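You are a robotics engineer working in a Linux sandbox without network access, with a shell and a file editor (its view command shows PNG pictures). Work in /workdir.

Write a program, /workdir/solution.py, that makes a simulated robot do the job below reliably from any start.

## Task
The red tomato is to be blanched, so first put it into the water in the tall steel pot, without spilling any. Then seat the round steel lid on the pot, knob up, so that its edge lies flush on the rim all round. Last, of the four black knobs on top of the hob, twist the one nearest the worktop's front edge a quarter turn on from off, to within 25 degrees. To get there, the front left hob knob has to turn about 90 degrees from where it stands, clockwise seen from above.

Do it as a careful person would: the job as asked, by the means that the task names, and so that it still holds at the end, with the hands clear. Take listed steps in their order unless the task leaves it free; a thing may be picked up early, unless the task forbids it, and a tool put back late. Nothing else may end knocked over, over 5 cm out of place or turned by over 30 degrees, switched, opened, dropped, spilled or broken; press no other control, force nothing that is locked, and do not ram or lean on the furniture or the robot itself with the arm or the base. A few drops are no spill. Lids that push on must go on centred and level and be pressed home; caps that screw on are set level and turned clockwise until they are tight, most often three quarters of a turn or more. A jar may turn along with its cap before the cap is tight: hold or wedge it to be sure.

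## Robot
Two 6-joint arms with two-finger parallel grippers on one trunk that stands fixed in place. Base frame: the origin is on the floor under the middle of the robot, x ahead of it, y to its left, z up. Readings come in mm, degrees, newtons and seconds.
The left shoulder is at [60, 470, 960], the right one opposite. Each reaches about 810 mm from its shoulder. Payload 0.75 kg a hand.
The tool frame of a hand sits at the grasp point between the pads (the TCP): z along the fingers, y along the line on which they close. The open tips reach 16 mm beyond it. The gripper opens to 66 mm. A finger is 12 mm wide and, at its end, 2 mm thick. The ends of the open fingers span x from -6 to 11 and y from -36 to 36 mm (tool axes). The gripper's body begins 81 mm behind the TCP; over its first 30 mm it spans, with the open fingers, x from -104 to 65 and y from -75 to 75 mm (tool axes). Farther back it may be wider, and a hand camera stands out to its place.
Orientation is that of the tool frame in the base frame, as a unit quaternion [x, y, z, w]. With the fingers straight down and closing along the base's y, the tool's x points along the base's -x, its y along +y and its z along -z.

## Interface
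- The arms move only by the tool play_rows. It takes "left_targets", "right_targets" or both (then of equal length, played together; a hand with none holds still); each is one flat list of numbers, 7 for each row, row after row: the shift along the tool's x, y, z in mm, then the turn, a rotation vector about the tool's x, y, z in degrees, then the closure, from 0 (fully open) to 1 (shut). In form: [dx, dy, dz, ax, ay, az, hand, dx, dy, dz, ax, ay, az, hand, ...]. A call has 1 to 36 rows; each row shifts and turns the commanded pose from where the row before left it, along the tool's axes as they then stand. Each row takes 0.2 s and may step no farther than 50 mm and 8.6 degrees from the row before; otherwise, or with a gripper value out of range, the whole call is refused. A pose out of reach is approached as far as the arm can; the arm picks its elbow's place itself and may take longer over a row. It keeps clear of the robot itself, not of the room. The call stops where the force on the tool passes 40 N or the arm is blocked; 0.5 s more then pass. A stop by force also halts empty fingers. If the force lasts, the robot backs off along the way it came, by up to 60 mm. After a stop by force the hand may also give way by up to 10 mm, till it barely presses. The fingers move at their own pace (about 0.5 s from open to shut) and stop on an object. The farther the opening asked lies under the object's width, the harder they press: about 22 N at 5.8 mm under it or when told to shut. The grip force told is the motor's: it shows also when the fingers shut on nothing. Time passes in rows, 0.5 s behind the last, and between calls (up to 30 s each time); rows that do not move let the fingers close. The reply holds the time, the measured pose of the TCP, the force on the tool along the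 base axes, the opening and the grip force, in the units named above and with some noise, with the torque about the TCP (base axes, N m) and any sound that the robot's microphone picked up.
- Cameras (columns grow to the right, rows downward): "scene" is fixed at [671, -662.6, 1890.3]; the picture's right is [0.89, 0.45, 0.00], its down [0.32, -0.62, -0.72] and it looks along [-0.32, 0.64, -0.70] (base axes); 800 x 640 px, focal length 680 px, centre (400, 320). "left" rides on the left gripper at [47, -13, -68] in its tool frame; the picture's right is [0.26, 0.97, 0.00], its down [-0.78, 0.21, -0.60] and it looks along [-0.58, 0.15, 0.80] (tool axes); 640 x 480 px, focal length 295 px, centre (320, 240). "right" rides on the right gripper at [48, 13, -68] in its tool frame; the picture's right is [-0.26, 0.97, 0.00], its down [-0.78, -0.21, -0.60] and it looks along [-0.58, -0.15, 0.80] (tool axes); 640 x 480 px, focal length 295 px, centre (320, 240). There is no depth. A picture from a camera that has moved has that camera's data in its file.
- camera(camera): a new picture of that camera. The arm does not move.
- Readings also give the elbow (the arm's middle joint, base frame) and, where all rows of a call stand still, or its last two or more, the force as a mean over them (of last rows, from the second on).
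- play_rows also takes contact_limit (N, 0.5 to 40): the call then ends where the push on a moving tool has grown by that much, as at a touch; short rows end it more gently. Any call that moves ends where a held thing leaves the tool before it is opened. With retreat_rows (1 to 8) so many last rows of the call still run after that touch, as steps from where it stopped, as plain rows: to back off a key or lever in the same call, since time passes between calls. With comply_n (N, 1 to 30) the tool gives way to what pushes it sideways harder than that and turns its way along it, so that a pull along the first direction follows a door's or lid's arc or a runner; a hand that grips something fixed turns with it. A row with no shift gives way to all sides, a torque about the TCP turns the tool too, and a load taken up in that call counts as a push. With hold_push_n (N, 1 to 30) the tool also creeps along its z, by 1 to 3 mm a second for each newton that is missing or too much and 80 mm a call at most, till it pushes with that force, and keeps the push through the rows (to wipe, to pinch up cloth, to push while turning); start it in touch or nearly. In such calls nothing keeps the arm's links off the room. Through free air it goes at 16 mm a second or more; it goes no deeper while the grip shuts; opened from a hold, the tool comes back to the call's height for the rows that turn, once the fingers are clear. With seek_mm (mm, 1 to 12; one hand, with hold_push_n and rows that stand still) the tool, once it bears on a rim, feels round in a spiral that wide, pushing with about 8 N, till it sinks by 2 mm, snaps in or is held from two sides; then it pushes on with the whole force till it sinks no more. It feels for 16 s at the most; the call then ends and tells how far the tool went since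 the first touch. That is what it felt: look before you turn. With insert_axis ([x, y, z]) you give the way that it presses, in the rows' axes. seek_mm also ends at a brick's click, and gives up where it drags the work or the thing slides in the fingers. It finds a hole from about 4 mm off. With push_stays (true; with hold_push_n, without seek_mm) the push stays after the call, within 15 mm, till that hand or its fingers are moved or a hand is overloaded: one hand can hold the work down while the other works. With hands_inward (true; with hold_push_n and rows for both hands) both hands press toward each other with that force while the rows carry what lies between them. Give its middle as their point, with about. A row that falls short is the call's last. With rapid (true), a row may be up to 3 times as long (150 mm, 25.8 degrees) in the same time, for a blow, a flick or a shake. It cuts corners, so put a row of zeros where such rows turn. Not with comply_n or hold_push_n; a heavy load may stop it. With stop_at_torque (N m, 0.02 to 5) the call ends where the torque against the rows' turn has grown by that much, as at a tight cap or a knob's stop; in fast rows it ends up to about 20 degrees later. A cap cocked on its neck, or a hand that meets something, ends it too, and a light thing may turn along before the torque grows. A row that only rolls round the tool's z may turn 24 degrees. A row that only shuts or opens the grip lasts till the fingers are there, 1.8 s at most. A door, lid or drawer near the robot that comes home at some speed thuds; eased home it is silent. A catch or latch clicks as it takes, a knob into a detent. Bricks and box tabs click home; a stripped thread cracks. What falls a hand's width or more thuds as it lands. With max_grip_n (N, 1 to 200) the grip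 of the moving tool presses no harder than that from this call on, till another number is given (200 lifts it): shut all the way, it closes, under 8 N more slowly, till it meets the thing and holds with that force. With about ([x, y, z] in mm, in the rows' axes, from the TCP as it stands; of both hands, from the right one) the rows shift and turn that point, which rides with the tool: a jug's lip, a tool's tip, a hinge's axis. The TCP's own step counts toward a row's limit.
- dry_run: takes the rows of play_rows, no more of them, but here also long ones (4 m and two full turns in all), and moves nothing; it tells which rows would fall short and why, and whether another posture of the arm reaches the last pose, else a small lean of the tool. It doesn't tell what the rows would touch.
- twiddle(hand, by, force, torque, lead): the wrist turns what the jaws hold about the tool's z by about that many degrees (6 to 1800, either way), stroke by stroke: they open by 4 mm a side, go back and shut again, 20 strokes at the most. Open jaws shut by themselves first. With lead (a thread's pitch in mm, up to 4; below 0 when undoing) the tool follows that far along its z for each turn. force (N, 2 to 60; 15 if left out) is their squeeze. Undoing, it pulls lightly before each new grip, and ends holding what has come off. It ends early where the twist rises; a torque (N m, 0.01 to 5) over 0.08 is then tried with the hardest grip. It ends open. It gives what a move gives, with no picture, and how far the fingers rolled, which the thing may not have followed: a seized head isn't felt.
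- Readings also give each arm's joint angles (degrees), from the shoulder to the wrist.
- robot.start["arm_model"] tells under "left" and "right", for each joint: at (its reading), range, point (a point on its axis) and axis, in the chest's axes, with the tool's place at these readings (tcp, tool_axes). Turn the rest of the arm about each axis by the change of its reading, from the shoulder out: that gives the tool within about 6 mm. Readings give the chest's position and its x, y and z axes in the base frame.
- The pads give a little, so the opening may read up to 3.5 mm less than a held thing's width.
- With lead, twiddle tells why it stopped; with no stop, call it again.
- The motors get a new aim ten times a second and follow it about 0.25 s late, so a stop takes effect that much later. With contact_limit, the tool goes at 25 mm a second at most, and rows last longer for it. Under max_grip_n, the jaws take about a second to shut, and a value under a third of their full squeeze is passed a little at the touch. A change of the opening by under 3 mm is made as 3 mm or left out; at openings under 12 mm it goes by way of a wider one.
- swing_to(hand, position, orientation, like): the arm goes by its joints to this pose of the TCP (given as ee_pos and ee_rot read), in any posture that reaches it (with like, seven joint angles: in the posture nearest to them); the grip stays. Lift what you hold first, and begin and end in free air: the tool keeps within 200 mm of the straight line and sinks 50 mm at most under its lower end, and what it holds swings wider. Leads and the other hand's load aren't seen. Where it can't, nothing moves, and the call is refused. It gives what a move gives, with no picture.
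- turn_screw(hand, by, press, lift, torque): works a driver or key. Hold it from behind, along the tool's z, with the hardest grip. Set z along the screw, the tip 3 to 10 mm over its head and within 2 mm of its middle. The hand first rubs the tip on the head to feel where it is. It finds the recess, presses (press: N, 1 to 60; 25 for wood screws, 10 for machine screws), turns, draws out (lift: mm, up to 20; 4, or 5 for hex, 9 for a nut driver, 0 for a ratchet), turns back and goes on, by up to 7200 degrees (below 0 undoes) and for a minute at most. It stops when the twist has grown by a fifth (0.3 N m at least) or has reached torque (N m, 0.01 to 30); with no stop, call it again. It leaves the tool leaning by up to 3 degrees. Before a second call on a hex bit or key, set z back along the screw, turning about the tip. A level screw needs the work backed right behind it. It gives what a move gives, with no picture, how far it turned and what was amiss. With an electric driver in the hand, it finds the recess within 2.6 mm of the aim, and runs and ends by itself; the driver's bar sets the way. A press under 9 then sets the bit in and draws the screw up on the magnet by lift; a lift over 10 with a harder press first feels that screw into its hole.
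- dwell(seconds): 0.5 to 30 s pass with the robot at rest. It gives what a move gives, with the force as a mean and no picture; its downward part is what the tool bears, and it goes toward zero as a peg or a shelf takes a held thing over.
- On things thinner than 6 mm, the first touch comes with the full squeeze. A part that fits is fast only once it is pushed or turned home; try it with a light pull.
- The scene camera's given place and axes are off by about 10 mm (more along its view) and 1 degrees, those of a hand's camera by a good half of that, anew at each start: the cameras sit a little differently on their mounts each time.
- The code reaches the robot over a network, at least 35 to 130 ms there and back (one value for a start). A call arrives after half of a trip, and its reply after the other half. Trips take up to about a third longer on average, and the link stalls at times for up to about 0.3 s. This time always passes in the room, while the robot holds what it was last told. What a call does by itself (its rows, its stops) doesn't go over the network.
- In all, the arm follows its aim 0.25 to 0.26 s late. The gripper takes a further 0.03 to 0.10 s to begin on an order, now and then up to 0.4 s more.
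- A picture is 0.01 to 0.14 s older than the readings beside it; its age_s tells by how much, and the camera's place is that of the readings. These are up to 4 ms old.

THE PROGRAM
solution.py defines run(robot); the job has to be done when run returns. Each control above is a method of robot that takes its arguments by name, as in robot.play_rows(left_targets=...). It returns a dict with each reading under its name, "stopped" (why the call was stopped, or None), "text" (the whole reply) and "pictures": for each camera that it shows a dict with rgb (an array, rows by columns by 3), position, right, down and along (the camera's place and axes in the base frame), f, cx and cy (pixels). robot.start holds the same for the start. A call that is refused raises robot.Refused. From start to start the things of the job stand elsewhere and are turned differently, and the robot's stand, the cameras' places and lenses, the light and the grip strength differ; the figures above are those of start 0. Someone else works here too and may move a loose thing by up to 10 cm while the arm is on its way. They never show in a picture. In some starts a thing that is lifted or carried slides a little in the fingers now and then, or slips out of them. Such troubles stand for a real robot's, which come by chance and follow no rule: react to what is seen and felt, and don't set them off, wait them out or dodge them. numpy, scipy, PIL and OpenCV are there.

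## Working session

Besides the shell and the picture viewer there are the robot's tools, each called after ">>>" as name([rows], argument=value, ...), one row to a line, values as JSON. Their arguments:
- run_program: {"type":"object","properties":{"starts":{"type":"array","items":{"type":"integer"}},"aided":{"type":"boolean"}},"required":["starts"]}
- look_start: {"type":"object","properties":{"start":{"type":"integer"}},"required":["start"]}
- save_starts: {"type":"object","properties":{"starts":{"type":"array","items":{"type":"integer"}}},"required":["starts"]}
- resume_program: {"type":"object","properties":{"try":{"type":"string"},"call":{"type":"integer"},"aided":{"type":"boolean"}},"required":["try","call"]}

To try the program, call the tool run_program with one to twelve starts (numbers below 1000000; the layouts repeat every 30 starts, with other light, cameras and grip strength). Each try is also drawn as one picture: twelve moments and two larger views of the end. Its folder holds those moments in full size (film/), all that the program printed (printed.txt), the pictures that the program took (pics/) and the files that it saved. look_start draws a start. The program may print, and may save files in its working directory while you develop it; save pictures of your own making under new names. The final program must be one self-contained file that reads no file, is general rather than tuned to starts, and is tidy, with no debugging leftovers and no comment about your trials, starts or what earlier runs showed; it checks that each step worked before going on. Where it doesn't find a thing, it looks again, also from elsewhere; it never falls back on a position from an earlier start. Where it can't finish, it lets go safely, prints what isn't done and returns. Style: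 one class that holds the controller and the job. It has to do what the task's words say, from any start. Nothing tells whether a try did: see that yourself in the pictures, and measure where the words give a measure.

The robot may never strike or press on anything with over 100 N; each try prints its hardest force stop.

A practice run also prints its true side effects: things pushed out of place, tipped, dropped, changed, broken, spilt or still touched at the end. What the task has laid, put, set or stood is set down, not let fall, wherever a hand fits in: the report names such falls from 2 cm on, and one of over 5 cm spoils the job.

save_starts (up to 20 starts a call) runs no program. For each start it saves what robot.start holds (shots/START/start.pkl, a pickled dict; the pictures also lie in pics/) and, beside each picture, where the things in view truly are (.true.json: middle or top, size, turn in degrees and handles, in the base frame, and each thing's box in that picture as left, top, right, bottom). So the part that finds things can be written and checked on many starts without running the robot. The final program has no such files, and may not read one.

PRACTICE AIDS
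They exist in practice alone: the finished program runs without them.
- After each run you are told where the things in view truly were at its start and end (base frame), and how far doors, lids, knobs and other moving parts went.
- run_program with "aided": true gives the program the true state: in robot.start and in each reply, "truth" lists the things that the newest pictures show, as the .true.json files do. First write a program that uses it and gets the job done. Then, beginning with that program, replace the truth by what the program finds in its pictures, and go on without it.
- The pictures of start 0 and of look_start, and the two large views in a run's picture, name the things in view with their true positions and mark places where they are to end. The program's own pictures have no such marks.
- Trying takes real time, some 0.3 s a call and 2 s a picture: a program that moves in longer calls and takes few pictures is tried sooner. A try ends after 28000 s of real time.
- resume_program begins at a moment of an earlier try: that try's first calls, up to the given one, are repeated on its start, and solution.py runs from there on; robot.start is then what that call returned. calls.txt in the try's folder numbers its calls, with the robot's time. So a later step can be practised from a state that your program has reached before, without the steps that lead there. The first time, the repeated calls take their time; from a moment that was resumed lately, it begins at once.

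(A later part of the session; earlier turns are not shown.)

```bash
cd /workdir && cat src/27_plan.py src/30_filter.py
```

```text
    # -------------------------------------------------------------- planning

    def search(self, cost, low, high, count=500, rounds=7):
        """The cheapest parameters within these bounds, by the cross-entropy method."""
        low, high = np.array(low, float), np.array(high, float)
        trials = self.rng.uniform(low, high, (4 * count, len(low)))
        for _ in range(rounds):
            best = trials[np.argsort(cost(trials))[:count // 12]]
            spread = 1.3 * np.cov(best.T).reshape(len(low), -1) + np.diag(1e-5 * (high - low) ** 2)
            trials = np.vstack([best, np.clip(self.rng.multivariate_normal(best.mean(0), spread, count), low, high)])
        return best[0]

    def pot_is_covered(self):
        return self.held is None and self.place("lid")[2] > RIM_Z - 30

    def balls(self, hand, joints, laden=True):
        """Centres and radii of the balls that cover the arm and what it holds."""
        frames, parts = self.links(hand, joints), [*BALLS.items()] + [(5, self.load[hand])] * laden
        return (np.concatenate([apply(frames[link], balls[:, :3]) for link, balls in parts], -2),
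                np.concatenate([balls[:, 3] for _, balls in parts]))

    def clearance(self, hand, joints, floor=LOW_THINGS_Z, hollow=False):
        """The arm's least distance from the pot, the walls, the other hand and this floor."""
        centres, radii = self.balls(hand, joints)
        height, gaps = centres[..., 2], []
        if "pot" in self.known:
            out = norm(centres[..., :2] - self.place("pot")[:2], axis=-1)
            wall = np.maximum(out - RIM_RADIUS, RIM_RADIUS - 9 - out) if hollow else out - RIM_RADIUS
            top = RIM_Z + (np.maximum(55 - 0.35 * out, 10) if self.pot_is_covered() and not hollow else 0)
            for across, over in ((wall, height - top),
                                 (np.abs(out - RIM_RADIUS - 21) - 21, np.abs(height - RIM_Z + 30) - 8)):
                gaps.append(np.hypot(np.maximum(across, 0), np.maximum(over, 0))
                            + np.minimum(np.maximum(across, over), 0))
        else:
            floor = RIM_Z
        if "hob" in self.known:
            flat = centres[..., :2] - self.place("hob")[:2]
            gaps += [flat @ BACK_WALL[:2] - BACK_WALL[2], np.max(flat @ MICROWAVE[:, :2].T - MICROWAVE[:, 2], -1)]
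        other = self.links(OTHER[hand], self.joints[OTHER[hand]])
        for link, back, radius in ((5, 100, 125), (4, 0, 70), (3, 90, 70), (3, 180, 70)):
            gaps.append(norm(centres - apply(other[link], [(0, 0, -back)]), axis=-1) - radius)
        return np.min(np.min([*gaps, height - floor, 1580 - height], 0) - radii, -1)

    def room(self, hand, joints, **options):
        """The clearance, but below zero out of the joints' working range."""
        room = self.clearance(hand, joints, **options)
        beyond = np.max(np.maximum(LOWEST - joints, joints - HIGHEST), -1)
        return np.where(beyond > 0, np.minimum(room, 0) - 10 - beyond, room)

    @staticmethod
    def strain(joints):
        return np.maximum(EASY_ELBOW - joints[..., 2], 0)

    def usable(self, hand, poses, **options):
        """The room at each pose, less what the arm falls short of it."""
        joints = self.solve(hand, poses)
        short = norm(self.forward(hand, joints)[..., :3, 3] - poses[..., :3, 3], axis=-1)
        return self.room(hand, joints, **options) - short

    def route(self, hand, goal, level=False):
        """A curve in joint space that gives the pot a wide berth; if level, the tool's tilt is kept on it."""
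        start, share = self.posture(hand), np.linspace(0, 1, 25)[:, None]
        bulges = np.hstack([3 * share * (1 - share) ** 2, 3 * share ** 2 * (1 - share)])
        ways = np.eye(6)[[0, 1, 2, 4]]
        if level:
            ways[:, 4] = 0, -1, -1, 0

        def curve(bends):
            joints = start + share * (goal - start) + bulges @ bends.reshape(*bends.shape[:-1], 2, 4) @ ways
            return np.clip(joints, np.min([LOWEST, start, goal], 0), np.max([HIGHEST, start, goal], 0))

        def cost(bends):
            joints = curve(bends)
            lack = np.maximum(wanted - self.clearance(hand, joints), 0)
            lack += np.maximum(self.strain(joints) - self.strain(curve(0 * bends)), 0) / 2
            return np.sum(bends ** 2, -1) / 100 + np.max(lack, -1) + np.mean(lack, -1)

        ends = self.clearance(hand, np.array([start, goal]))
        wanted = np.minimum(35, np.minimum(ends[0] + 200 * share, ends[1] + 200 * (1 - share)))[:, 0] - 2
        bends = np.zeros(8)
        if cost(bends) > 0:
            bends = self.search(cost, [-45] * 8, [45] * 8, count=150, rounds=9)
        if np.any(self.clearance(hand, curve(bends)) < np.minimum(wanted - 8, 8)):
            raise GiveUp("found no free way for the %s arm" % hand)
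        return curve(bends)

    def folding(self, joints, bearable):
        """Postures from this one up to an easy elbow, such that shoulder and elbow never turn against each other."""
        bend = self.strain(joints)
        turns = [(0, 0)] + [(-bend / 2 - 5, -0.5), (-bend / 2 - 3, bend)] * bool(bend > bearable)
        return [joints + (0, shoulder, elbow, 0, -shoulder - elbow, 0) for shoulder, elbow in turns]

    def travel(self, hand, goal, pace=32.0, level=False):
        """Go to a posture round whatever is in the way. After a stop, see where the pot is before going on."""
        for bearable in (12, 2, 2, 2, 2):
            first, last = self.folding(self.posture(hand), bearable), self.folding(goal, bearable)
            if (all(self.glide(hand, joints, 16.0) for joints in first[1:])
                    and self.drive(hand, self.paced(hand, self.route(hand, last.pop(), level), pace))
                    and all(self.glide(hand, joints, 16.0) for joints in last[::-1])):
                return
            if len(self.load[hand]) and self.read[hand + "_opening"] < 10:
                return
            self.spot(self.look("scene"), "pot")
            pace *= 0.75
        raise GiveUp("the %s arm is held up on its way" % hand)

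    def viewpoint(self, hand, points, distance, steepness=(35, 90), unlike=()):
        """A posture in which the hand's camera has a clear view of the points, away from earlier ones."""
        view, start = self.view_of(hand, self.robot.start["pictures"][hand]), self.posture(hand)
        free = cv2.erode(self.clear_of(view, self.own_fingers(view)).astype(np.uint8), np.ones((25, 25))) > 0
        middle = np.mean(points, 0)

        def cost(joints):
            camera = self.forward(hand, joints) @ self.mount[hand]
            eye, seen = camera[:, :3, 3], apply(inv(camera), points)
            shown = self.pick(free, self.project(view, seen)) & (seen[..., 2] > 20)
            shown &= ~self.behind_pot(eye[:, None], points)
            slope = np.degrees(np.arcsin(unit(eye - middle)[:, 2]))
            aside = np.degrees(np.arccos(unit(seen.mean(1))[:, 2]))
            total = (8 * (1 - shown.mean(1)) + np.maximum(aside - 25, 0) / 10
                     + np.abs(norm(eye - middle, axis=1) - distance) / 100
                     + np.abs(slope - np.clip(slope, *steepness)) / 10 + norm(joints - start, axis=1) / 150
                     + np.maximum(45 - self.room(hand, joints), 0) / 4)
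            for earlier in unlike:
                total += 4 * np.exp(-norm(eye - earlier, axis=1) / 70)
            return total

        return self.search(cost, (-85, -60, EASY_ELBOW, -70, 20, -150), (85, 50, 135, 70, 115, 150))

    def behind_pot(self, eye, points):
        """Whether the pot's wall stands between the eye and each point."""
        if "pot" not in self.known:
            return np.zeros(np.broadcast(eye, points).shape[:-1], bool)
        ray, start = (eye - points)[..., :2], (points - self.place("pot"))[..., :2]
        end = np.clip((RIM_Z - points[..., 2]) / np.maximum((eye - points)[..., 2], 1e-6), 0, 1)
        nearest = np.clip(-np.sum(start * ray, -1) / (np.sum(ray ** 2, -1) + 1e-6), 0, end)
        near, far = (norm(start + share[..., None] * ray, axis=-1) < RIM_RADIUS for share in (nearest, end))
        return np.where(norm(start, axis=-1) < RIM_RADIUS, ~far, near) & (end > 0.02)

    def tomato_stance(self, hand):
        """Tilt and swing for taking the tomato: as upright as the reach and the pot allow."""
        def cost(trials):
            grasp = self.stance(hand, self.place("tomato"), *trials.T)
            poses = grasp[:, None] @ [rigid((0, 0, -back)) for back in (0, 45, 100)]
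            room = self.usable(hand, poses, floor=HOB_Z - 35).min(1)
            return (np.abs(trials[:, 0] - 15) / 10 + np.abs(trials[:, 1]) / 25 + np.maximum(30 - room, 0) ** 2 / 60
                    + self.strain(self.solve(hand, rigid(60 * UP) @ grasp)) / 5), room

        best = self.search(lambda trials: cost(trials)[0], (0, -100), (58, 100), count=200)
        if cost(best[None])[1][0] < 3:
            raise GiveUp("the tomato lies where the hand can't get at it")
        return best

    def dip(self, hand, top=None):
        """Postures above and deep in the pot, with as much room on the way between as can be had."""
        pot = self.place("pot") * [1, 1, 0]

        def ends(trials):
            deep = self.solve(hand, self.stance(hand, pot + trials[..., :3], *trials[..., 3:6].T))
            above = pot + trials[..., 6:9] if top is None else None
            high = top if above is None else self.solve(hand, self.stance(hand, above, trials[..., 9], 0, trials[..., 5]))
            return np.broadcast_to(high, deep.shape), deep

        def cost(trials):
            high, deep = ends(trials)
            room = self.room(hand, np.linspace(high, deep, 9), floor=HOB_Z - 30, hollow=True).min(0)
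            height = self.forward(hand, deep)[:, 2, 3]
            bending = np.maximum(high - deep + 1, 0)[:, 2] * (self.strain(deep) > 6)  # on the way out
            return (np.maximum(height - RELEASE_Z, 0) / 6 - np.minimum(room, 22) / 5 + np.maximum(9 - room, 0)
                    + np.abs(trials[:, 4:6]).sum(1) / 100 + self.strain(deep) / 10 + self.strain(high) / 40
                    + bending / 5), room

        low = [-70, -70, RELEASE_Z, 0, -50, -95, -70, -70, RIM_Z + 50, 0][:6 if top is not None else 10]
        high = [70, 70, 1040, 55, 50, 95, 70, 70, RIM_Z + 60, 70][:len(low)]
        best = self.search(lambda trials: cost(trials)[0], low, high, count=400, rounds=14)
        return (*ends(best), cost(best[None])[1][0])

    def lid_tilt(self, hand):
        """The tool's tilt for the lid: the least that leaves reach to spare above the pot."""
        tilts = np.arange(29.0, 72.0)
        above = self.stance(hand, self.place("pot") + LID_KNOB + 35 * UP, tilts)
        at_lid = self.stance(hand, self.place("lid") + LID_KNOB, tilts)
        fits = np.all(self.usable(hand, np.array([above, at_lid]), floor=HOB_Z, hollow=True) > 0, 0)
        if not fits.any():
            raise GiveUp("the lid and the pot aren't both within reach")
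        cost = tilts / 10 + self.strain(self.solve(hand, above)) + 10 * np.maximum(tilts - STEEPEST_ON_LID, 0)
        return tilts[fits][cost[fits].argmin()]

    def knob_stance(self, turn):
        """The hand, and its poses through the turn of the knob, as upright as the reach allows."""
        plans = []
        for hand in HANDS:
            def poses(trials, hand=hand):
                first = self.stance(hand, self.knob_centre(), *trials.T)
                turned = hinge(2, -np.linspace(0, turn, 7)) @ first[..., None, :, :]
                turned[..., :3, 3] = self.knob_centre()
                return turned

            def cost(trials, hand=hand):
                path = poses(trials, hand)
                lifted = np.concatenate([path, path[:, [0, -1]] @ rigid((0, 0, -45))], 1)
                room = self.usable(hand, lifted, floor=HOB_Z - 35).min(1)
                jaws = path[:, 3, :3, 1]
                return (trials[:, 0] / 5 + np.abs(trials[:, 1:].sum(1)) / 300 + np.maximum(25 - room, 0)
                        + 4 * np.abs(jaws[:, 0]) + 30 * np.abs(jaws[:, 2]) + (hand == CARRIER)
                        + self.strain(self.solve(hand, path)).max(1) / 2)

            best = self.search(cost, (0, -120, -130), (32, 120, 130), count=200)
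            plans.append((cost(best[None])[0], hand, best))
        cost, hand, best = min(plans, key=lambda plan: plan[0])
        if cost > 35:
            raise GiveUp("the knob is out of reach")
        return hand, best

    def knob_centre(self):
        return self.place("hob") + KNOB_GRIP_HEIGHT * UP

    # ------------------------------------------------------------ the filter

    def pose_of(self, thing, x=None):
        x = self.x if x is None else x
        if thing == "lid" and self.held is not None:
            return self.true_tool(CARRIER, self.joints[CARRIER], x) @ twist(x[STATE[thing]]) @ self.held
        return twist(x[STATE[thing]])

    def place(self, thing):
        return self.pose_of(thing)[:3, 3]

    def reset(self, part, mean, spread):
        """Start one part of the state afresh."""
        at = STATE[part]
        self.x[at] = mean
        self.P[at, :] = 0
        self.P[:, at] = 0
        self.P[at, at] = np.diag(np.square(spread))

    def expect(self, thing, xy, spread):
        """The thing stands on the worktop or the hob, about here."""
        if thing == "lid" and self.lid_astray:
            return self.reset(thing, [*xy, LID_Z + 3, 0, 0, 0], [*np.broadcast_to(spread, 2), 5, 3, 3, 0])
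        height, doubt = {"hob": (HOB_Z, 0.3), "pot": (RIM_Z, 0.5), "lid": (LID_Z, 0.5),
                         "tomato": (TOMATO_Z, 0.0)}[thing]
        heading = 1.5 if thing == "hob" else 0.0
        self.reset(thing, [*xy, height, 0, 0, 0], [*np.broadcast_to(spread, 2), doubt, 0.05, 0.05, heading])

    def doubt(self, thing):
        """The thing may have been moved, or have slid in the fingers or on the pot."""
        if thing == "lid" and self.held is not None:
            self.reset(thing, self.x[STATE[thing]], [10, 3, 10, 4, 12, 4])
        elif thing == "lid" and self.pot_is_covered():
            self.reset(thing, [*self.place(thing)[:2], SEATED_Z + 6, 0, 0, 0], [25, 25, 8, 8, 8, 0])
        else:
            self.expect(thing, self.place(thing)[:2], 50)

    def forget(self, thing):
        """The thing may be anywhere within reach."""
        self.known.discard(thing)
        self.expect(thing, (480, 150), (130, 330))

    def age_slack(self, hand):
        """What was learnt about the arm's local error fades as the hand moves away."""
        step = step_between(self.forward(hand, self.slack_at[hand]), self.forward(hand, self.joints[hand]))
        keep = np.exp(-norm(step[:3]) / 150 - norm(step[3:]) / 40)
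        at = STATE[hand + " slack"]
        self.x[at] *= keep
        self.P[at, :] *= keep
        self.P[:, at] *= keep
        self.P[at, at] += np.diag((1 - keep ** 2) * SLACK ** 2)
        self.slack_at[hand] = self.joints[hand]

    @staticmethod
    def given_pose(picture):
        pose = rigid(picture["position"])
        axes = np.array([picture["right"], picture["down"], picture["along"]]).T
        pose[:3, :3] = Rotation.from_matrix(axes).as_matrix()
        return pose

    def camera_pose(self, view, x=None):
        x, name = self.x if x is None else x, view.camera
        pose = self.true_tool(name, view.joints, x) @ self.mount[name] if name in HANDS else view.given
        return pose @ twist(x[STATE[name + " mount"]])

    def relative(self, view, thing, x):
        """The thing's pose in the camera's frame."""
        if thing == "fingers":
            return inv(self.mount[view.camera] @ twist(x[STATE[view.camera + " mount"]]))
        return inv(self.camera_pose(view, x)) @ self.pose_of(thing, x)

    def linearise(self, view, thing, x):
        """That pose, and how its place and turn change with the state."""
        pose, slope = self.relative(view, thing, x), np.zeros((6, len(x)))
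        movers = (thing, view.camera, CARRIER) if thing == "lid" else (thing, view.camera)
        for name, at in STATE.items():
            if name.startswith(movers):
                for i in range(at.start, at.stop):
                    other = self.relative(view, thing, x + 0.01 * (np.arange(len(x)) == i))
                    spin = other[:3, :3] @ pose[:3, :3].T
                    slope[:, i] = 100 * np.r_[other[:3, 3] - pose[:3, 3], spin[2, 1], spin[0, 2], spin[1, 0]]
        return pose, slope

    def state_for(self, view, thing, pose, move):
        """The likeliest state in which the camera sees the thing shifted and turned so from this pose."""
        goal, x = rigid(turn=np.degrees(move[3:])) @ pose, self.x
        for _ in range(2):
            now, slope = self.linearise(view, thing, x)
            miss = np.r_[pose[:3, 3] + move[:3] - now[:3, 3], cv2.Rodrigues(goal[:3, :3] @ now[:3, :3].T)[0][:, 0]]
            x = self.x + self.P @ slope.T @ np.linalg.solve(slope @ self.P @ slope.T, miss + slope @ (x - self.x))
        return x

    def weigh(self, view, thing, x, points, pixels, normals, noise, scale):
        """One robust Gauss-Newton step for model points seen at these pixels, measured along the normals."""
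        pose, slope = self.linearise(view, thing, x)
        seen = apply(pose, points)
        miss = np.sum((pixels - self.project(view, seen)) * normals, 1)
        pull = np.c_[normals, -np.sum(normals * seen[:, :2], 1) / seen[:, 2]] * view.f / seen[:, 2:]
        H = np.c_[pull, np.cross(seen - pose[:3, 3], pull)] @ slope
        innovation, left = miss + H @ (x - self.x), miss
        for _ in range(4):
            variance = (noise * (1 + (left / scale) ** 2)) ** 2
            gain = np.linalg.solve(H @ self.P @ H.T + np.diag(variance), H @ self.P).T
            left = innovation - H @ gain @ innovation
        P = self.P - gain @ H @ self.P
        change = slope @ gain @ innovation
        surprise = np.sqrt(change @ np.linalg.solve(slope @ self.P @ slope.T, change))
        return SimpleNamespace(x=self.x + gain @ innovation, P=(P + P.T) / 2, miss=left, surprise=surprise)
```

```bash
cd /workdir && cat src/40_vision.py src/45_find.py
```

```text
    # ---------------------------------------------------------------- seeing

    def view_of(self, camera, picture):
        rgb = picture["rgb"].astype(np.float32)
        red, green, blue = cv2.GaussianBlur(rgb, (0, 0), 0.8).transpose(2, 0, 1)
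        view = SimpleNamespace(
            camera=camera, rgb=rgb, given=self.given_pose(picture), f=picture["f"],
            centre=np.array([picture["cx"], picture["cy"]]) - 0.5, size=np.array(rgb.shape[1::-1]),
            grey=cv2.GaussianBlur(np.sqrt(rgb.mean(2) + 10), (0, 0), 0.8), nearness=None,
            redness=red - 2 * np.maximum(green, blue))
        if camera in HANDS:
            view.joints = self.refine(camera, self.joints[camera], view.given @ inv(self.mount[camera]),
                                      READING_STIFFNESS)
            view.opening = self.read[camera + "_opening"]
        return view

    def look(self, camera):
        view = self.view_of(camera, self.robot.camera(camera=camera)["pictures"][camera])
        if camera in HANDS:
            self.joints[camera] = view.joints
        for hand in HANDS:
            self.age_slack(hand)
        return view

    @staticmethod
    def project(view, seen):
        return view.f * seen[..., :2] / np.maximum(seen[..., 2:], 1.0) + view.centre

    def pixels(self, view, points):
        return self.project(view, apply(inv(self.camera_pose(view)), points))

    def rays(self, view, pixels):
        pose = self.camera_pose(view)
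        flat = (np.atleast_2d(pixels) - view.centre) / view.f
        return pose[:3, 3], unit(np.c_[flat, np.ones(len(flat))] @ pose[:3, :3].T)

    def on_plane(self, view, pixels, height):
        eye, rays = self.rays(view, pixels)
        return eye + rays * (height - eye[2]) / np.minimum(rays[:, 2:], -1e-3)

    @staticmethod
    def finger_edges(opening):
        """Points on the fingertips' edges, and directions that have the finger on their left in the picture."""
        points, along = [], []
        for side in (1, -1):
            for (a, b), count in zip((FINGER_EDGES + [0, opening / 2, 0]) * [1, side, 1], (14, 6, 14)):
                points.append(a + np.linspace(0.05, 0.95, count)[:, None] * (b - a))
                along.append(np.tile(side * unit(a - b), (count, 1)))
        return np.vstack(points), np.vstack(along)

    def outline(self, view, thing):
        """Points on the thing's outline in its own frame, and the directions along it."""
        if thing == "fingers":
            return self.finger_edges(view.opening)
        if thing == "hob":
            rings = [circle(radius, 40, (x, y, 0)) for x, y, radius in HOB_RINGS]
            return np.vstack([ring[0] for ring in rings]), np.vstack([ring[1] for ring in rings])
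        return circle({"pot": RIM_RADIUS, "lid": LID_RADIUS, "tomato": TOMATO_RADIUS}[thing], 120)

    def own_fingers(self, view):
        """The corners of each finger, in the frame of the camera that rides above them."""
        finger = np.vstack([FINGER_EDGES.reshape(-1, 3), [(-25, 6, -55), (23, 34, -35), (0, 50, -45)]])
        return [apply(self.relative(view, "fingers", self.x), (finger + [0, view.opening / 2, 0]) * [1, side, 1])
                for side in (1, -1)]

    def clear_of(self, view, blinds):
        """The pixels off the picture's border that none of these convex bodies covers."""
        free = np.pad(np.ones(view.size[::-1] - 6, np.uint8), 3)
        for points in blinds:
            if np.any(points[:, 2] > 5):
                hull = cv2.convexHull(self.project(view, points[points[:, 2] > 5]).round().astype(np.int32))
                cv2.fillConvexPoly(free, hull, 0)
                cv2.polylines(free, [hull], True, 0, 7)
        return free > 0

    def open_area(self, view, thing):
        """The pixels in which nothing that is known hides the thing."""
        if thing == "fingers":
            return self.clear_of(view, [])
        blinds, depth = [], self.relative(view, thing, self.x)[2, 3]
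        for hand in HANDS:
            centres, radii = self.balls(hand, self.posture(hand), laden=False)
            blinds += self.own_fingers(view) if hand == view.camera else [
                circle(0.8 * radius, 10, centre)[0]
                for centre, radius in zip(apply(inv(self.camera_pose(view)), centres), radii)
                if 60 < centre[2] < depth + 100]
        pot = self.relative(view, "pot", self.x)
        if thing == "pot" and self.place("lid")[2] > RIM_Z - 30:
            blinds.append(apply(self.relative(view, "lid", self.x), circle(LID_RADIUS, 24)[0]))
        elif "pot" in self.known and self.place(thing)[2] < RIM_Z - 60 and pot[2, 3] > 60:
            foot = circle(RIM_RADIUS - 6, 24, (0, 0, HOB_Z - RIM_Z))[0]
            blinds.append(apply(pot, np.vstack([circle(RIM_RADIUS, 24)[0], foot])))
        free = self.clear_of(view, blinds)
        return free if thing == "tomato" else free & (cv2.dilate(view.redness, np.ones((9, 9))) < 25)

    @staticmethod
    def pick(image, pixels):
        """The image's values at the nearest pixels; the border stands for all that lies outside."""
        column = np.clip(pixels[..., 0] + 0.5, 0, image.shape[-1] - 1).astype(int)
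        row = np.clip(pixels[..., 1] + 0.5, 0, image.shape[-2] - 1).astype(int)
        return image[..., row, column]

    @staticmethod
    def sample(view, pixels):
        return map_coordinates(view.grey, [pixels[..., 1], pixels[..., 0]], order=1, mode="nearest")

    def edge_nearness(self, view):
        """For each of 24 directions, every pixel's distance to an edge that darkens that way."""
        if view.nearness is None:
            smooth = cv2.GaussianBlur(view.grey, (0, 0), 0.7)
            dx, dy = (cv2.Sobel(smooth, cv2.CV_32F, *order) * 12.5 for order in ((1, 0), (0, 1)))
            low = max(9.0, 2.2 * float(np.median(np.hypot(dx, dy))))
            edges = cv2.Canny(dx.astype(np.int16), dy.astype(np.int16), low, 2 * low, L2gradient=True)
            _, labels, stats, _ = cv2.connectedComponentsWithStats(edges)
            edges = (edges > 0) & (stats[labels, cv2.CC_STAT_AREA] >= 8)
            sector = np.arctan2(-dy, -dx) * 12 / np.pi
            view.nearness = np.array([
                cv2.distanceTransform((~(edges & (np.abs((sector - k + 12) % 24 - 12) < 1.4))).astype(np.uint8),
                                      cv2.DIST_L2, 3) for k in range(24)])
        return view.nearness

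    def guesses(self, view, thing, free):
        """The states, out of those the filter allows, that lay the outline best on the picture's edges."""
        pose, slope = self.linearise(view, thing, self.x)
        spread = slope @ self.P @ slope.T
        root = np.linalg.cholesky(spread + 1e-12 * np.eye(6))
        points, along = (part[::2] @ pose[:3, :3].T for part in self.outline(view, thing))
        nearness = self.edge_nearness(view)

        def score(draws, reach):
            out = []
            for chunk in np.array_split(draws, 1 + len(draws) // 4000):
                moves = chunk @ root.T
                turns = Rotation.from_rotvec(moves[:, 3:]).as_matrix().transpose(0, 2, 1)
                seen = points @ turns + (pose[:3, 3] + moves[:, :3])[:, None]
                pixels = self.project(view, seen)
                step = self.project(view, seen + along @ turns) - pixels
                sector = np.round(np.arctan2(step[..., 0], -step[..., 1]) * 12 / np.pi).astype(int) % 24
                column, row = np.clip(pixels + 0.5, 0, view.size - 1).astype(int).transpose(2, 0, 1)
                fit = np.exp(-0.5 * (nearness[sector, row, column] / reach) ** 2)
                out.append(np.where(free[row, column] & (seen[..., 2] > 20), fit, 0.15).mean(1))
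            return np.concatenate(out) - 0.002 * np.sum(draws ** 2, 1)

        width = np.sqrt(np.linalg.eigvalsh(spread[:3, :3])[1:]) * view.f / max(pose[2, 3], 150)
        draws = 1.3 * self.rng.standard_normal((int(np.clip(25 * width.prod(), 3000, 60000)), 6))
        flow = np.array([self.project(view, pose[:3, 3] + points + move[:3] + np.cross(move[3:], points))
                         - self.project(view, pose[:3, 3] + points) for move in 0.01 * root.T]).reshape(6, -1) * 100
        flow = np.clip(flow, -400, 400)
        stiffness = flow @ flow.T / len(points)
        draws = draws[np.argsort(-score(draws, 6.0))[:40]]
        for reach in (6.0, 4.0, 3.0, 2.0, 1.5, 1.2):
            jitter = np.linalg.cholesky(inv(stiffness / (0.6 * reach) ** 2 + 4 * np.eye(6)))
            trials = draws[:, None] + self.rng.standard_normal((len(draws), 60, 6)) @ jitter.T
            trials[:, 0] = draws
            scores = score(trials.reshape(-1, 6), reach).reshape(len(draws), -1)
            draws = trials[np.arange(len(draws)), scores.argmax(1)][np.argsort(-scores.max(1))]
        best = []
        for draw in draws:
            if len(best) < 3 and all((draw - other) @ stiffness @ (draw - other) > 16 for other in best):
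                best.append(draw)
        return [self.state_for(view, thing, pose, root @ draw) for draw in best]

    def trace(self, view, thing, x, free, reach):
        """Find the outline's edge (the hob's rings are lines) within reach of where this state puts it."""
        points, along = self.outline(view, thing)
        pose = self.relative(view, thing, x)
        pixels = self.project(view, apply(pose, points))
        shown = self.pick(free, pixels) & (apply(pose, points)[:, 2] > 20)
        if thing == "lid":  # from low down, its dome hides the far edge
            normals = unit(points) * np.sin(np.radians(LID_SLOPE)) + UP * np.cos(np.radians(LID_SLOPE))
            shown &= np.sum(normals * unit(inv(pose)[:3, 3] - points), 1) > -0.05
        points, pixels = points[shown], pixels[shown]
        along = unit(self.project(view, apply(pose, points + 0.1 * along[shown])) - pixels)
        normals = np.c_[-along[:, 1], along[:, 0]]
        offsets = np.arange(-reach - 2, reach + 2.1, 0.25)
        grid = (pixels[:, None, None] + offsets[:, None, None] * normals[:, None, None]
                + np.arange(-1.5, 2)[:, None] * along[:, None, None])
        profile = self.sample(view, grid).mean(2)
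        if thing == "hob":
            strength = profile[:, 8:-8] - np.maximum(profile[:, :-16], profile[:, 16:])
        else:
            strength = profile[:, 5:-11] - profile[:, 11:-5]
        glare = (thing in ("pot", "lid")) & (profile[:, -8:].min(1) > 11) & (strength.max(1) < 0.5)
        offsets = offsets[8:-8]
        peak = np.zeros(strength.shape, bool)
        peak[:, 1:-1] = (strength[:, 1:-1] >= strength[:, :-2]) & (strength[:, 1:-1] > strength[:, 2:])
        merit = np.where(peak & (strength > 0.18), np.sqrt(np.abs(strength)), 0) * np.exp(-(offsets / reach) ** 2)
        found = (merit.max(1) > 0) & ~glare
        pixels = pixels + offsets[merit.argmax(1)][:, None] * normals
        return points[found], pixels[found], normals[found], np.sum(~glare)

    def match(self, view, thing):
        """The best fit of the thing's outline to this view, or None if the view doesn't show it."""
        free, best = self.open_area(view, thing), None
        total = len(self.outline(view, thing)[0])
        for x in self.guesses(view, thing, free):
            fit = None
            for reach in (4.0, 3.0, 2.0, 2.0):
                points, pixels, normals, shown = self.trace(view, thing, x, free, reach)
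                if len(points) < 15:
                    fit = None
                    break
                fit = self.weigh(view, thing, x, points, pixels, normals, 0.9, reach / 3)
                x = fit.x
            if fit:
                hits = np.sum(np.abs(fit.miss) < 0.7)
                fit.cover, fit.share, fit.traced = hits / total, hits / shown, (points, pixels, normals)
                if fit.surprise < 6 and (not best or fit.cover > best.cover):
                    best = fit
        return best


    def spot(self, view, thing):
        """Fit the thing to this view and keep the result. Pot and lid are also sought round their last place."""
        if thing == "tomato":
            found = self.red_ball(view)
            if found is None or self.in_pot(found):
                return False
            self.expect(thing, found[:2], 0)
            self.known.add(thing)
            return True
        fit = self.match(view, thing)
        if not (fit and fit.cover > 0.2 and fit.share > 0.6):
            if thing not in self.known & {"pot", "lid"}:
                return False
            before = self.x.copy(), self.P.copy()
            self.doubt(thing)
            fit = self.match(view, thing)
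            self.x, self.P = before
            if not (fit and fit.cover > 0.3 and fit.share > 0.7):
                return False
        if thing == "lid" and self.held is None and abs(fit.x[STATE["lid"]][2] - self.place("pot")[2]) < 1.5:
            return False  # the rim of the open pot
        self.x, self.P = fit.x, fit.P
        self.known.add(thing)
        if thing == "hob" and view.camera in HANDS:
            self.spot_dots(view)
        return True

    def spot_dots(self, view):
        """Sharpen the hob's place with the white dots beside its knobs."""
        dots, free = apply(self.pose_of("hob"), HOB_DOTS), self.open_area(view, "hob")
        for model, dot, pixel in zip(HOB_DOTS, dots, self.pixels(view, dots)):
            scale = view.f / norm(dot - self.camera_pose(view)[:3, 3])
            window = pixel + np.moveaxis(np.mgrid[-9:9.1:0.5, -9:9.1:0.5], 0, -1) * scale
            grey = self.sample(view, window)
            white = grey > (np.median(grey) + grey.max()) / 2
            if self.pick(free, window).all() and np.ptp(grey) > 4 and np.ptp(window[white], axis=0).max() < 8 * scale:
                fit = self.weigh(view, "hob", self.x, [model] * 2, window[white].mean(0), np.eye(2), 0.5, 3.0)
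                self.x, self.P = fit.x, fit.P

    def knob_angle(self, view):
        """How far the front knob's pointer stands clockwise from off, or None if the view doesn't show it."""
        angles = np.arange(-90.0, 270.0, 3.0)
        strips = np.vstack([POINTER + (0, side, 0) for side in (0, -4.5, 4.5)])
        pixels = self.pixels(view, apply(self.pose_of("hob") @ hinge(2, -angles), strips))
        grey = self.sample(view, pixels).reshape(len(angles), 3, -1).mean(2)
        contrast = grey[:, 0] - grey[:, 1:].max(1)
        best = angles[contrast.argmax()]
        elsewhere = contrast[np.abs((angles - best + 180) % 360 - 180) > 30].max()
        clear = self.pick(self.open_area(view, "hob"), pixels).all() and contrast.max() > max(2.5, 1.5 * elsewhere)
        return best if clear and -20 < best < 185 else None

    def red_ball(self, view):
        """The middle of the reddest round patch that has the tomato's size if it lies on the worktop, or None."""
        free = self.open_area(view, "tomato")
        red, best, most = (view.redness > 12).astype(np.uint8), None, 45
        for contour in cv2.findContours(red, cv2.RETR_EXTERNAL, cv2.CHAIN_APPROX_NONE)[0]:
            edge = contour[self.pick(free, contour)]
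            if len(edge) < 25:
                continue
            eye, rays = self.rays(view, edge)
            bulge = np.zeros(len(rays))
            for dent in (1.0, 0.03, 0.06, 0.08, 0.1):  # what hides the tomato only bites into its outline
                cone = np.linalg.lstsq(rays[bulge > -dent], np.ones(np.sum(bulge > -dent)), rcond=None)[0]
                half = np.arccos(min(1 / norm(cone), 0.99999))
                bulge = np.arccos(np.minimum(rays @ unit(cone), 1)) / half - 1
            distance = (TOMATO_Z - eye[2]) / min(unit(cone)[2], -1e-3)
            inside = cv2.drawContours(np.zeros_like(red), [contour], 0, 1, cv2.FILLED) > 0
            redness = np.percentile(view.redness[inside], 75)
            if (np.mean(np.abs(bulge) < 0.12) > 0.6 and 0.8 < distance * np.sin(half) / TOMATO_RADIUS < 1.25
                    and redness > most):
                best, most = eye + distance * unit(cone), redness
        return best

    def red_in_water(self, view):
        """Whether a patch of the tomato's size shows on the pot's floor, redder than the water round it."""
        x, y = np.mgrid[-100:101:3, -100:101:3]
        floor = apply(self.pose_of("pot"), np.stack([x, y, 0 * x + RELEASE_Z - RIM_Z], -1))
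        pixels = self.pixels(view, floor)
        shown = ((np.hypot(x, y) < 100) & ~self.behind_pot(self.camera_pose(view)[:3, 3], floor)
                 & self.pick(self.clear_of(view, self.own_fingers(view)), pixels))
        colour = cv2.GaussianBlur(self.pick(view.rgb.transpose(2, 0, 1), pixels).transpose(1, 2, 0).copy(), (0, 0), 1)
        hue = (colour[..., 0] - colour[..., 1]) / (colour[..., 0] + 10)
        if shown.sum() < 300:
            return False
        red = shown & (hue > np.percentile(hue[shown], 35) + 0.09)
        sizes = cv2.connectedComponentsWithStats(red.astype(np.uint8))[2][1:, cv2.CC_STAT_AREA]
        return 9 * sizes.max(initial=0) > 0.4 * np.pi * TOMATO_RADIUS ** 2

    def in_pot(self, point):
        return "pot" in self.known and norm((point - self.place("pot"))[:2]) < RIM_RADIUS

    def find(self, hand, thing, distance=260.0, eyes=None):
        """Look at the thing with the hand's camera: where it was, from several sides, then all along the worktop."""
        points = self.outline(None, thing)[0][::8]
        if thing == "hob":
            points = np.vstack([points[:10], HOB_DOTS, circle(20, 6)[0]])
        eyes = [] if eyes is None else eyes
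        for farther in (0, 40, 100) if thing in self.known else ():
            self.travel(hand, self.viewpoint(hand, apply(self.pose_of(thing), points), distance + farther,
                                             (45, 90), eyes))
            view = self.look(hand)
            eyes.append(self.camera_pose(view)[:3, 3])
            if self.spot(view, thing):
                return view
            self.spot(self.look("scene"), thing)
        last = self.place(thing)
        self.lid_astray |= thing == "lid" and thing in self.known
        self.forget(thing)
        for y in sorted(range(-250, 800, 200), key=lambda y: abs(y - last[1])):
            self.expect(thing, (470, y), 110)
            self.travel(hand, self.viewpoint(hand, apply(self.pose_of(thing), points), 380))
            view = self.look(hand)
            if self.spot(view, thing):
                return view
        raise GiveUp("can't find the " + thing)
```

```bash
cd /workdir && cat src/50_job.py; cat dev/build.sh dev/wrap.py dev/job.py
```

```text
    # -------------------------------------------------------------- handling

    def close_in(self, hand, thing, stages):
        """Go through the poses that stages() gives, looking again at each; False if the thing has gone from there."""
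        self.travel(hand, self.solve(hand, stages()[0]))
        for stage in range(1, len(stages())):
            before = self.place(thing)
            seen = self.spot(self.look(hand), thing) or self.spot(self.look("scene"), thing)
            if not seen and thing != "hob" and stage == 1 or norm(self.place(thing) - before) > 15:
                return False
            goal = stages()[stage]
            if not (self.line(hand, goal) and self.settle(hand, goal, (2.5, 1.5, 2.5), goal[:3, :3])):
                return False
        return True

    def holds(self, hand, width):
        return abs(self.read[hand + "_opening"] - width) < 0.22 * width

    def rise(self, hand, least=0.0):
        """Go straight up till all of the hand and its load is above the low things."""
        centres, radii = self.balls(hand, self.posture(hand))
        lack = max(LOW_THINGS_Z + 10 - np.min(centres[:, 2] - radii), least)
        return lack < 5 or self.line(hand, rigid(lack * UP) @ self.tool(hand), pace=16.0)

    def release(self, hand, closure=0.0):
        if hand == CARRIER and self.held is not None:
            lid, self.held = self.pose_of("lid"), None
            fell = not self.holds(hand, LID_KNOB_WIDTH)
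            self.lid_astray |= fell
            if self.in_pot(lid[:3, 3]):
                self.reset("lid", [*lid[:3, 3], 0, 0, 0], [4, 4, 3, 2, 2, 0])
            else:
                self.expect("lid", lid[:2, 3], 5)
            if fell:
                self.doubt("lid")
        self.bear(hand, 0.0)
        self.grip(hand, closure)
        self.load[hand] = np.zeros((0, 4))

    def withdraw(self, hand, closure=0.0):
        """Open the hand, and draw it back along its fingers and up."""
        self.release(hand, closure)
        if self.clearance(hand, self.posture(hand)) < 20:
            self.line(hand, self.tool(hand) @ rigid((0, 0, -45)))
            self.rise(hand)

    def park(self, hand):
        self.travel(hand, self.solve(hand, self.stance(hand, self.arm[hand].shoulder + (240, 0, 280), 10)))

    # ------------------------------------------------------------ the survey

    def survey(self):
        """Find the things, and learn from them how arms and cameras truly stand."""
        view = self.view_of("scene", self.robot.start["pictures"]["scene"])
        if self.spot(view, "pot"):
            self.expect("hob", self.place("pot")[:2] - (70, 380), (120, 150))
        for thing in ("hob", "lid", "tomato"):
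            self.spot(view, thing)
        for hand in HANDS:
            for tilt in (60, 72, 48):
                self.swing(hand, self.stance(hand, self.arm[hand].shoulder + (340, 0, 260), tilt))
                if self.spot(self.look(hand), "fingers"):
                    break
        for thing in ("pot", "lid", "hob"):
            self.find(CARRIER, thing)

    # ------------------------------------------------------------ the tomato

    def take_tomato(self):
        tilt, swing = self.tomato_stance(CARRIER)

        def stages():
            grasp = self.stance(CARRIER, self.place("tomato"), tilt, swing)
            return [grasp @ rigid((0, 0, -back)) for back in (100, 45, 3)]

        if not self.close_in(CARRIER, "tomato", stages):
            return False
        self.grip(CARRIER, 1.0, max_grip_n=5.0)
        self.load[CARRIER] = np.array([(0, 0, 3, TOMATO_RADIUS + 2)])
        self.picked_at = self.tool(CARRIER)
        if self.holds(CARRIER, TOMATO_WIDTH):
            self.rise(CARRIER)
        return self.holds(CARRIER, TOMATO_WIDTH)

    def lower_tomato(self):
        """Take the tomato down into the water and let it go there; False if it left the hand before."""
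        for _ in range(4):
            self.travel(CARRIER, self.dip(CARRIER)[0], pace=26.0)
            if not self.holds(CARRIER, TOMATO_WIDTH):
                self.release(CARRIER)
                return False
            before = self.place("pot")
            if not any([self.spot(self.look(camera), "pot") for camera in ("scene", CARRIER)]):
                self.find(CARRIER, "pot")
                continue
            high, deep, room = self.dip(CARRIER, self.posture(CARRIER))
            if norm(self.place("pot") - before) > 12 or room < 4:
                continue
            self.glide(CARRIER, deep, 14.0)
            arrived = self.tool(CARRIER)[2, 3] < self.forward(CARRIER, deep)[2, 3] + 15
            kept = self.holds(CARRIER, TOMATO_WIDTH)
            if arrived or not kept:
                self.release(CARRIER)
            if not any(self.glide(CARRIER, high, 18.0) for _ in range(10)):
                raise GiveUp("the hand doesn't get out of the pot")
            if arrived or not kept:
                return kept
        raise GiveUp("the hand doesn't get into the pot")

    def tomato_in_pot(self):
        eyes = []
        for _ in range(3):
            floor = circle(50, 8, self.place("pot") * (1, 1, 0) + RELEASE_Z * UP)[0]
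            self.travel(CARRIER, self.viewpoint(CARRIER, floor, 330, (60, 90), eyes))
            view = self.look(CARRIER)
            self.spot(view, "pot")
            if self.red_in_water(view):
                return True
            eyes.append(self.camera_pose(view)[:3, 3])
        return False

    def blanch_tomato(self):
        for _ in range(8):
            self.find(CARRIER, "tomato", 220)
            if not self.take_tomato():
                self.withdraw(CARRIER)
                continue
            set_down = self.lower_tomato()
            if not self.spot(self.look("scene"), "tomato") and (self.tomato_in_pot() or set_down):
                return
        raise GiveUp("the tomato got away each time")

    # --------------------------------------------------------------- the lid

    def take_lid(self):
        tilt = self.lid_tilt(CARRIER)

        def stages():
            lid = self.pose_of("lid")
            knob = apply(lid, [LID_KNOB])[0]
            askew = rigid(knob, np.degrees(np.cross(UP, lid[:3, 2]))) @ rigid(-knob)
            hover = [(tilt, 45)] if self.pot_is_covered() else [(min(tilt, 30), 100), (tilt, 45)]
            return [askew @ self.stance(CARRIER, knob, lean) @ rigid((0, 0, -back))
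                    for lean, back in hover + [(tilt, 0)]]

        if not self.close_in(CARRIER, "lid", stages):
            return False
        self.grip(CARRIER, 1.0, max_grip_n=200.0)
        if not self.holds(CARRIER, LID_KNOB_WIDTH):
            return False
        self.picked_at = self.tool(CARRIER)
        self.held = inv(self.picked_at) @ self.pose_of("lid")
        self.held[1, 3] -= apply(self.held, [LID_KNOB])[0, 1]  # the jaws centre the knob
        self.reset("lid", 0, [1.0, 0.7, 1.0, 1.0, 1.0, 1.0])
        ring = apply(self.held, circle(LID_RADIUS - 10, 36)[0])
        self.load[CARRIER] = np.c_[ring, np.full(len(ring), 11.0)]
        self.bear(CARRIER, 1.0)
        self.rise(CARRIER, 25.0)
        return self.holds(CARRIER, LID_KNOB_WIDTH)

    def lid_over_pot(self, gap):
        """The tool's pose that holds the lid level, this far above its seat."""
        grip = inv(self.tool(CARRIER)) @ self.pose_of("lid")
        seat = self.place("pot") + (SEATED_Z - RIM_Z + gap) * UP
        lid = self.stance(CARRIER, seat, np.degrees(np.arccos(-grip[2, 2]))) @ grip
        lid = rigid(turn=np.degrees(np.cross(lid[:3, 2], UP))) @ lid
        lid[:3, 3] = seat
        return lid @ inv(grip)

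    def gauge_lid(self, cameras, things=("lid", "pot")):
        """See how the lid hangs in the fingers now, and where the pot is."""
        self.P[STATE["lid"], STATE["lid"]] += np.diag(np.square([3.0, 0.3, 3.0, 1.0, 3.0, 1.0]))
        self.P[STATE["pot"], STATE["pot"]] += np.diag(np.square([0.3, 0.3, 0, 0, 0, 0]))
        for camera in cameras:
            view = self.look(camera)
            for thing in things:
                self.spot(view, thing)

    def centre_lid(self):
        """Slide the lid on the rim until its knob stands over the pot's middle."""
        for _ in range(4):
            off = self.place("pot") + (SEATED_Z - RIM_Z) * UP + LID_KNOB - apply(self.pose_of("lid"), [LID_KNOB])[0]
            off[2] = min(off[2], 0)
            if norm(off[:2]) < 0.8 and off[2] > -3:
                break
            centred = self.refine(CARRIER, self.posture(CARRIER), rigid(off) @ self.tool(CARRIER))
            self.drive(CARRIER, [centred], free=False)

    def place_lid(self):
        """Carry the lid over the pot, line it up there and set it down; False if it left the hand before."""
        self.gauge_lid(["scene"])
        gap = max(32 - self.strain(self.solve(CARRIER, self.lid_over_pot(32))), 20)
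        self.travel(CARRIER, self.solve(CARRIER, self.lid_over_pot(gap)), pace=22.0, level=True)
        for _ in range(6):
            if not self.holds(CARRIER, LID_KNOB_WIDTH):
                return False
            self.gauge_lid(["scene", WATCHER])
            off, lean = self.place("lid") - self.place("pot"), np.degrees(norm(self.pose_of("lid")[:2, 2]))
            if norm(off[:2]) < 2 and off[2] < 24 and lean < 1.2:
                break
            goal = self.lid_over_pot(13 if norm(off[:2]) < 15 else gap)
            self.line(CARRIER, goal, pace=8.0)
            self.settle(CARRIER, goal, (1.2, 1.2, 3.0), np.eye(3))
        self.line(CARRIER, self.lid_over_pot(0), pace=4.0, free=False)
        self.bear(CARRIER, -0.8)
        self.centre_lid()
        self.gauge_lid(["scene", WATCHER], ["lid"])
        self.centre_lid()
        return self.holds(CARRIER, LID_KNOB_WIDTH)

    def lid_is_seated(self, leeway):
        """Whether the lid lies centred, level and all the way down, as seen from several sides."""
        if not self.pot_is_covered():
            return False
        for camera in ("scene", WATCHER):
            self.spot(self.look(camera), "lid")
        off, lean = self.place("lid") - self.place("pot"), np.degrees(norm(self.pose_of("lid")[:2, 2]))
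        return norm(off[:2]) < 2.5 * leeway and lean < 0.55 * leeway and self.place("lid")[2] < SEATED_Z + 2 * leeway

    def seat_lid(self):
        self.find(CARRIER, "lid")
        self.find(WATCHER, "hob")
        rim = circle(RIM_RADIUS, 12, self.place("pot") + 10 * UP)[0]
        self.travel(WATCHER, self.viewpoint(WATCHER, rim, 400, (32, 45)))
        self.spot(self.look(WATCHER), "pot")
        for attempt in range(8):
            placed = self.take_lid() and self.place_lid()
            self.withdraw(CARRIER)
            self.find(CARRIER, "lid")
            if placed and self.lid_is_seated(leeway=1 + 0.08 * attempt):
                return
        raise GiveUp("the lid won't lie flush")

    # -------------------------------------------------------------- the knob

    def read_knob(self, hand, expected):
        """The knob's angle; one that isn't as expected has to show in two views. None if it can't be read."""
        eyes, angles = [], [expected]
        for _ in range(4):
            angle = self.knob_angle(self.find(hand, "hob", 190, eyes))
            if angle is not None:
                if np.any(np.abs(np.subtract(angles, angle)) < 10):
                    return angle
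                angles.append(angle)
        return None

    def twist_knob(self, turn):
        """Grip the knob and turn it clockwise; how far the fingers turned with it."""
        hand, stance = self.knob_stance(turn)
        if hand == CARRIER:
            self.park(WATCHER)
        self.find(hand, "hob", 190)
        self.grip(hand, 0.25)

        def stages():
            return [self.stance(hand, self.knob_centre(), *stance) @ rigid((0, 0, -back)) for back in (45, 0)]

        turned = 0.0
        if self.close_in(hand, "hob", stages):
            self.grip(hand, 1.0, max_grip_n=200.0)
            if self.holds(hand, KNOB_WIDTH):
                path, first = [self.posture(hand)], self.tool(hand)
                for angle in np.linspace(0, turn, 16)[1:]:
                    pose = hinge(2, -angle) @ first
                    pose[:3, 3] = first[:3, 3]
                    path.append(self.refine(hand, path[-1], pose))
                self.drive(hand, self.paced(hand, np.array(path), 27.0), free=False)
                turned = -bearing(self.tool(hand)[:3, :3] @ first[0, :3])
        self.withdraw(hand, 0.25)
        if hand == CARRIER:
            self.park(hand)
        return turned

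    def turn_knob(self):
        self.park(CARRIER)
        angle = 0.0
        for _ in range(4):
            angle += self.twist_knob(90 - angle)
            seen = self.read_knob(WATCHER, angle)
            angle = angle if seen is None else seen
            if abs(angle - 90) < 13:
                if seen is None:
                    print("The knob was turned, but its pointer couldn't be read.")
                return
        raise GiveUp("the knob stands at %.0f degrees" % angle)

    # --------------------------------------------------------------- the job

    def let_go(self):
        """Put back what is still in the hand, and open both."""
        if len(self.load[CARRIER]) and self.read[CARRIER + "_opening"] > 10:
            try:
                self.travel(CARRIER, self.solve(CARRIER, rigid(50 * UP) @ self.picked_at), 22.0, level=True)
                self.line(CARRIER, self.picked_at)
            except GiveUp:
                print("There is no way back to where the load was picked up.")
        for hand in HANDS:
            self.withdraw(hand)

    def work(self):
        steps = [(self.blanch_tomato, "the tomato isn't in the pot"), (self.seat_lid, "the lid isn't seated"),
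                 (self.turn_knob, "the knob isn't turned a quarter on")]
        try:
            self.survey()
            while steps:
                steps[0][0]()
                del steps[0]
        except (GiveUp, self.robot.Refused) as trouble:
            print("Stopped, as %s. Not done: %s." % (trouble, "; ".join(undone for _, undone in steps)))
            self.let_go()
        for hand in HANDS:
            try:
                self.park(hand)
            except (GiveUp, self.robot.Refused) as trouble:
                print("The %s hand stays where it is, as %s." % (hand, trouble))
#!/bin/bash
cd /workdir; cat src/*.py > dev/core.py


import pickle, time
np.set_printoptions(precision=2, suppress=True, linewidth=220)
LOG = []
OUT = open('out.txt', 'w')
def say(*a):
    print(*a, file=OUT, flush=True)
class Spy:
    def __init__(s, robot):
        s._r = robot; s.start = robot.start; s.Refused = robot.Refused; s.cook = None; s.n = 0
        LOG.append(('start', {}, robot.start, None))
    def __getattr__(s, name):
        def call(**kw):
            rep = getattr(s._r, name)(**kw); s.n += 1
            LOG.append((name, kw, rep, s.cook and s.cook.x.copy()))
            if rep.get('stopped'): say('STOPPED', s.n, rep['stopped'][:60])
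            if 'out of reach' in rep.get('text', ''): say('STOPPED', s.n, 'short', rep['text'].split('as the arm can: ')[1].split(chr(10))[0][8:])
            return rep
        return call
def dump(extra=None):
    pickle.dump((LOG, extra), open('log.pkl', 'wb'))
NAMES={'pot':'stock pot','lid':'stock pot lid','hob':'front left hob knob','tomato':'tomato'}
class Dev(Cook):
    V = []; T = {}; last = None
    def truth(s):
        t = LOG[-1][2].get('truth') or []
        if isinstance(t, dict): t = t.get('things', [])
        for x in t:
            for k, v in NAMES.items():
                if x['name'] == v: s.T[k] = np.array(x.get('centre', x.get('top')))
    def note(s, r):
        super().note(r); s.truth()
    def view_of(s, camera, picture):
        s.truth(); v = super().view_of(camera, picture); v.n = s.robot.n; return v
    def match(s, view, thing):
        f = super().match(view, thing); s.last.append(f); return f
    def spot(s, view, thing):
        s.last = []; before = pickle.dumps({k: v for k, v in s.__dict__.items() if k not in ('robot', 'read', 'last')})
        p0 = s.place(thing) if thing != 'fingers' else 0
        ok = super().spot(view, thing)
        o = '  %d see %s %s %s ' % (view.n, view.camera, thing, 'ok' if ok else 'NO') + ' '.join('None' if f is None else '%.2f/%.2f/%.1f' % (f.cover, f.share, f.surprise) for f in s.last)
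        if thing != 'fingers' and ok:
            o += ' moved %s' % (s.place(thing) - p0).round(1)
            if thing in s.T: o += ' err %s' % (s.place(thing) - s.T[thing] * [1, 1, thing == 'lid']).round(1)
            if thing == 'lid': o += ' tilt %s' % np.degrees(s.pose_of('lid')[:2, 2]).round(1)
            if thing == 'lid' and s.place('lid')[2] > 1100: o += ' rel %s' % (s.place('lid') - s.place('pot')).round(1)
        say(o); s.V.append((view.n, view.camera, thing, ok, before, s.last, getattr(view, 'opening', None))); return ok
    def knob_angle(s, view):
        a = super().knob_angle(view); say('  knob angle', a); return a
    def drive(s, hand, path, *a, **kw):
        goal = s.forward(hand, path[-1]); ok = super().drive(hand, path, *a, **kw); t = s.tool(hand)
        say(s.robot.n, 't%.0f' % s.read['clock'], hand, 'rows', len(path), 'to', goal[:3, 3].round(), 'tilt %.0f' % np.degrees(np.arccos(-goal[2, 2])), 'miss', (t[:3, 3] - goal[:3, 3]).round(1), 'F', np.round(s.read[hand + '_wrist_force']), 'w', s.read[hand + '_opening'], '' if ok else 'FAILED')
        return ok
    def grip(s, hand, closure, **kw):
        r = super().grip(hand, closure, **kw); say(s.robot.n, 'grip', hand, closure, s.read[hand + '_opening'], s.read[hand + '_grasp_force']); return r
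def traced(name):
    def f(s, *a, **k):
        say('==', name, *[x for x in a if isinstance(x, str)]); r = getattr(Cook, name)(s, *a, **k)
        if isinstance(r, (bool, np.bool_)): say('==', name, '->', r)
        return r
    return f
for _n in 'survey find take_tomato lower_tomato tomato_in_pot seat_lid take_lid place_lid lid_is_seated turn_knob twist_knob withdraw park let_go'.split():
    if hasattr(Cook, _n): setattr(Dev, _n, traced(_n))
def run(robot):
    spy = Spy(robot); c = spy.cook = Dev(spy)
    try:
        c.work()
    except Exception as e:
        import traceback; say(traceback.format_exc()); print('CRASH', repr(e)[:150])
    finally:
        say('end', spy.n, c.read['clock'], 'cpu', time.process_time()); dump(c.V)
```

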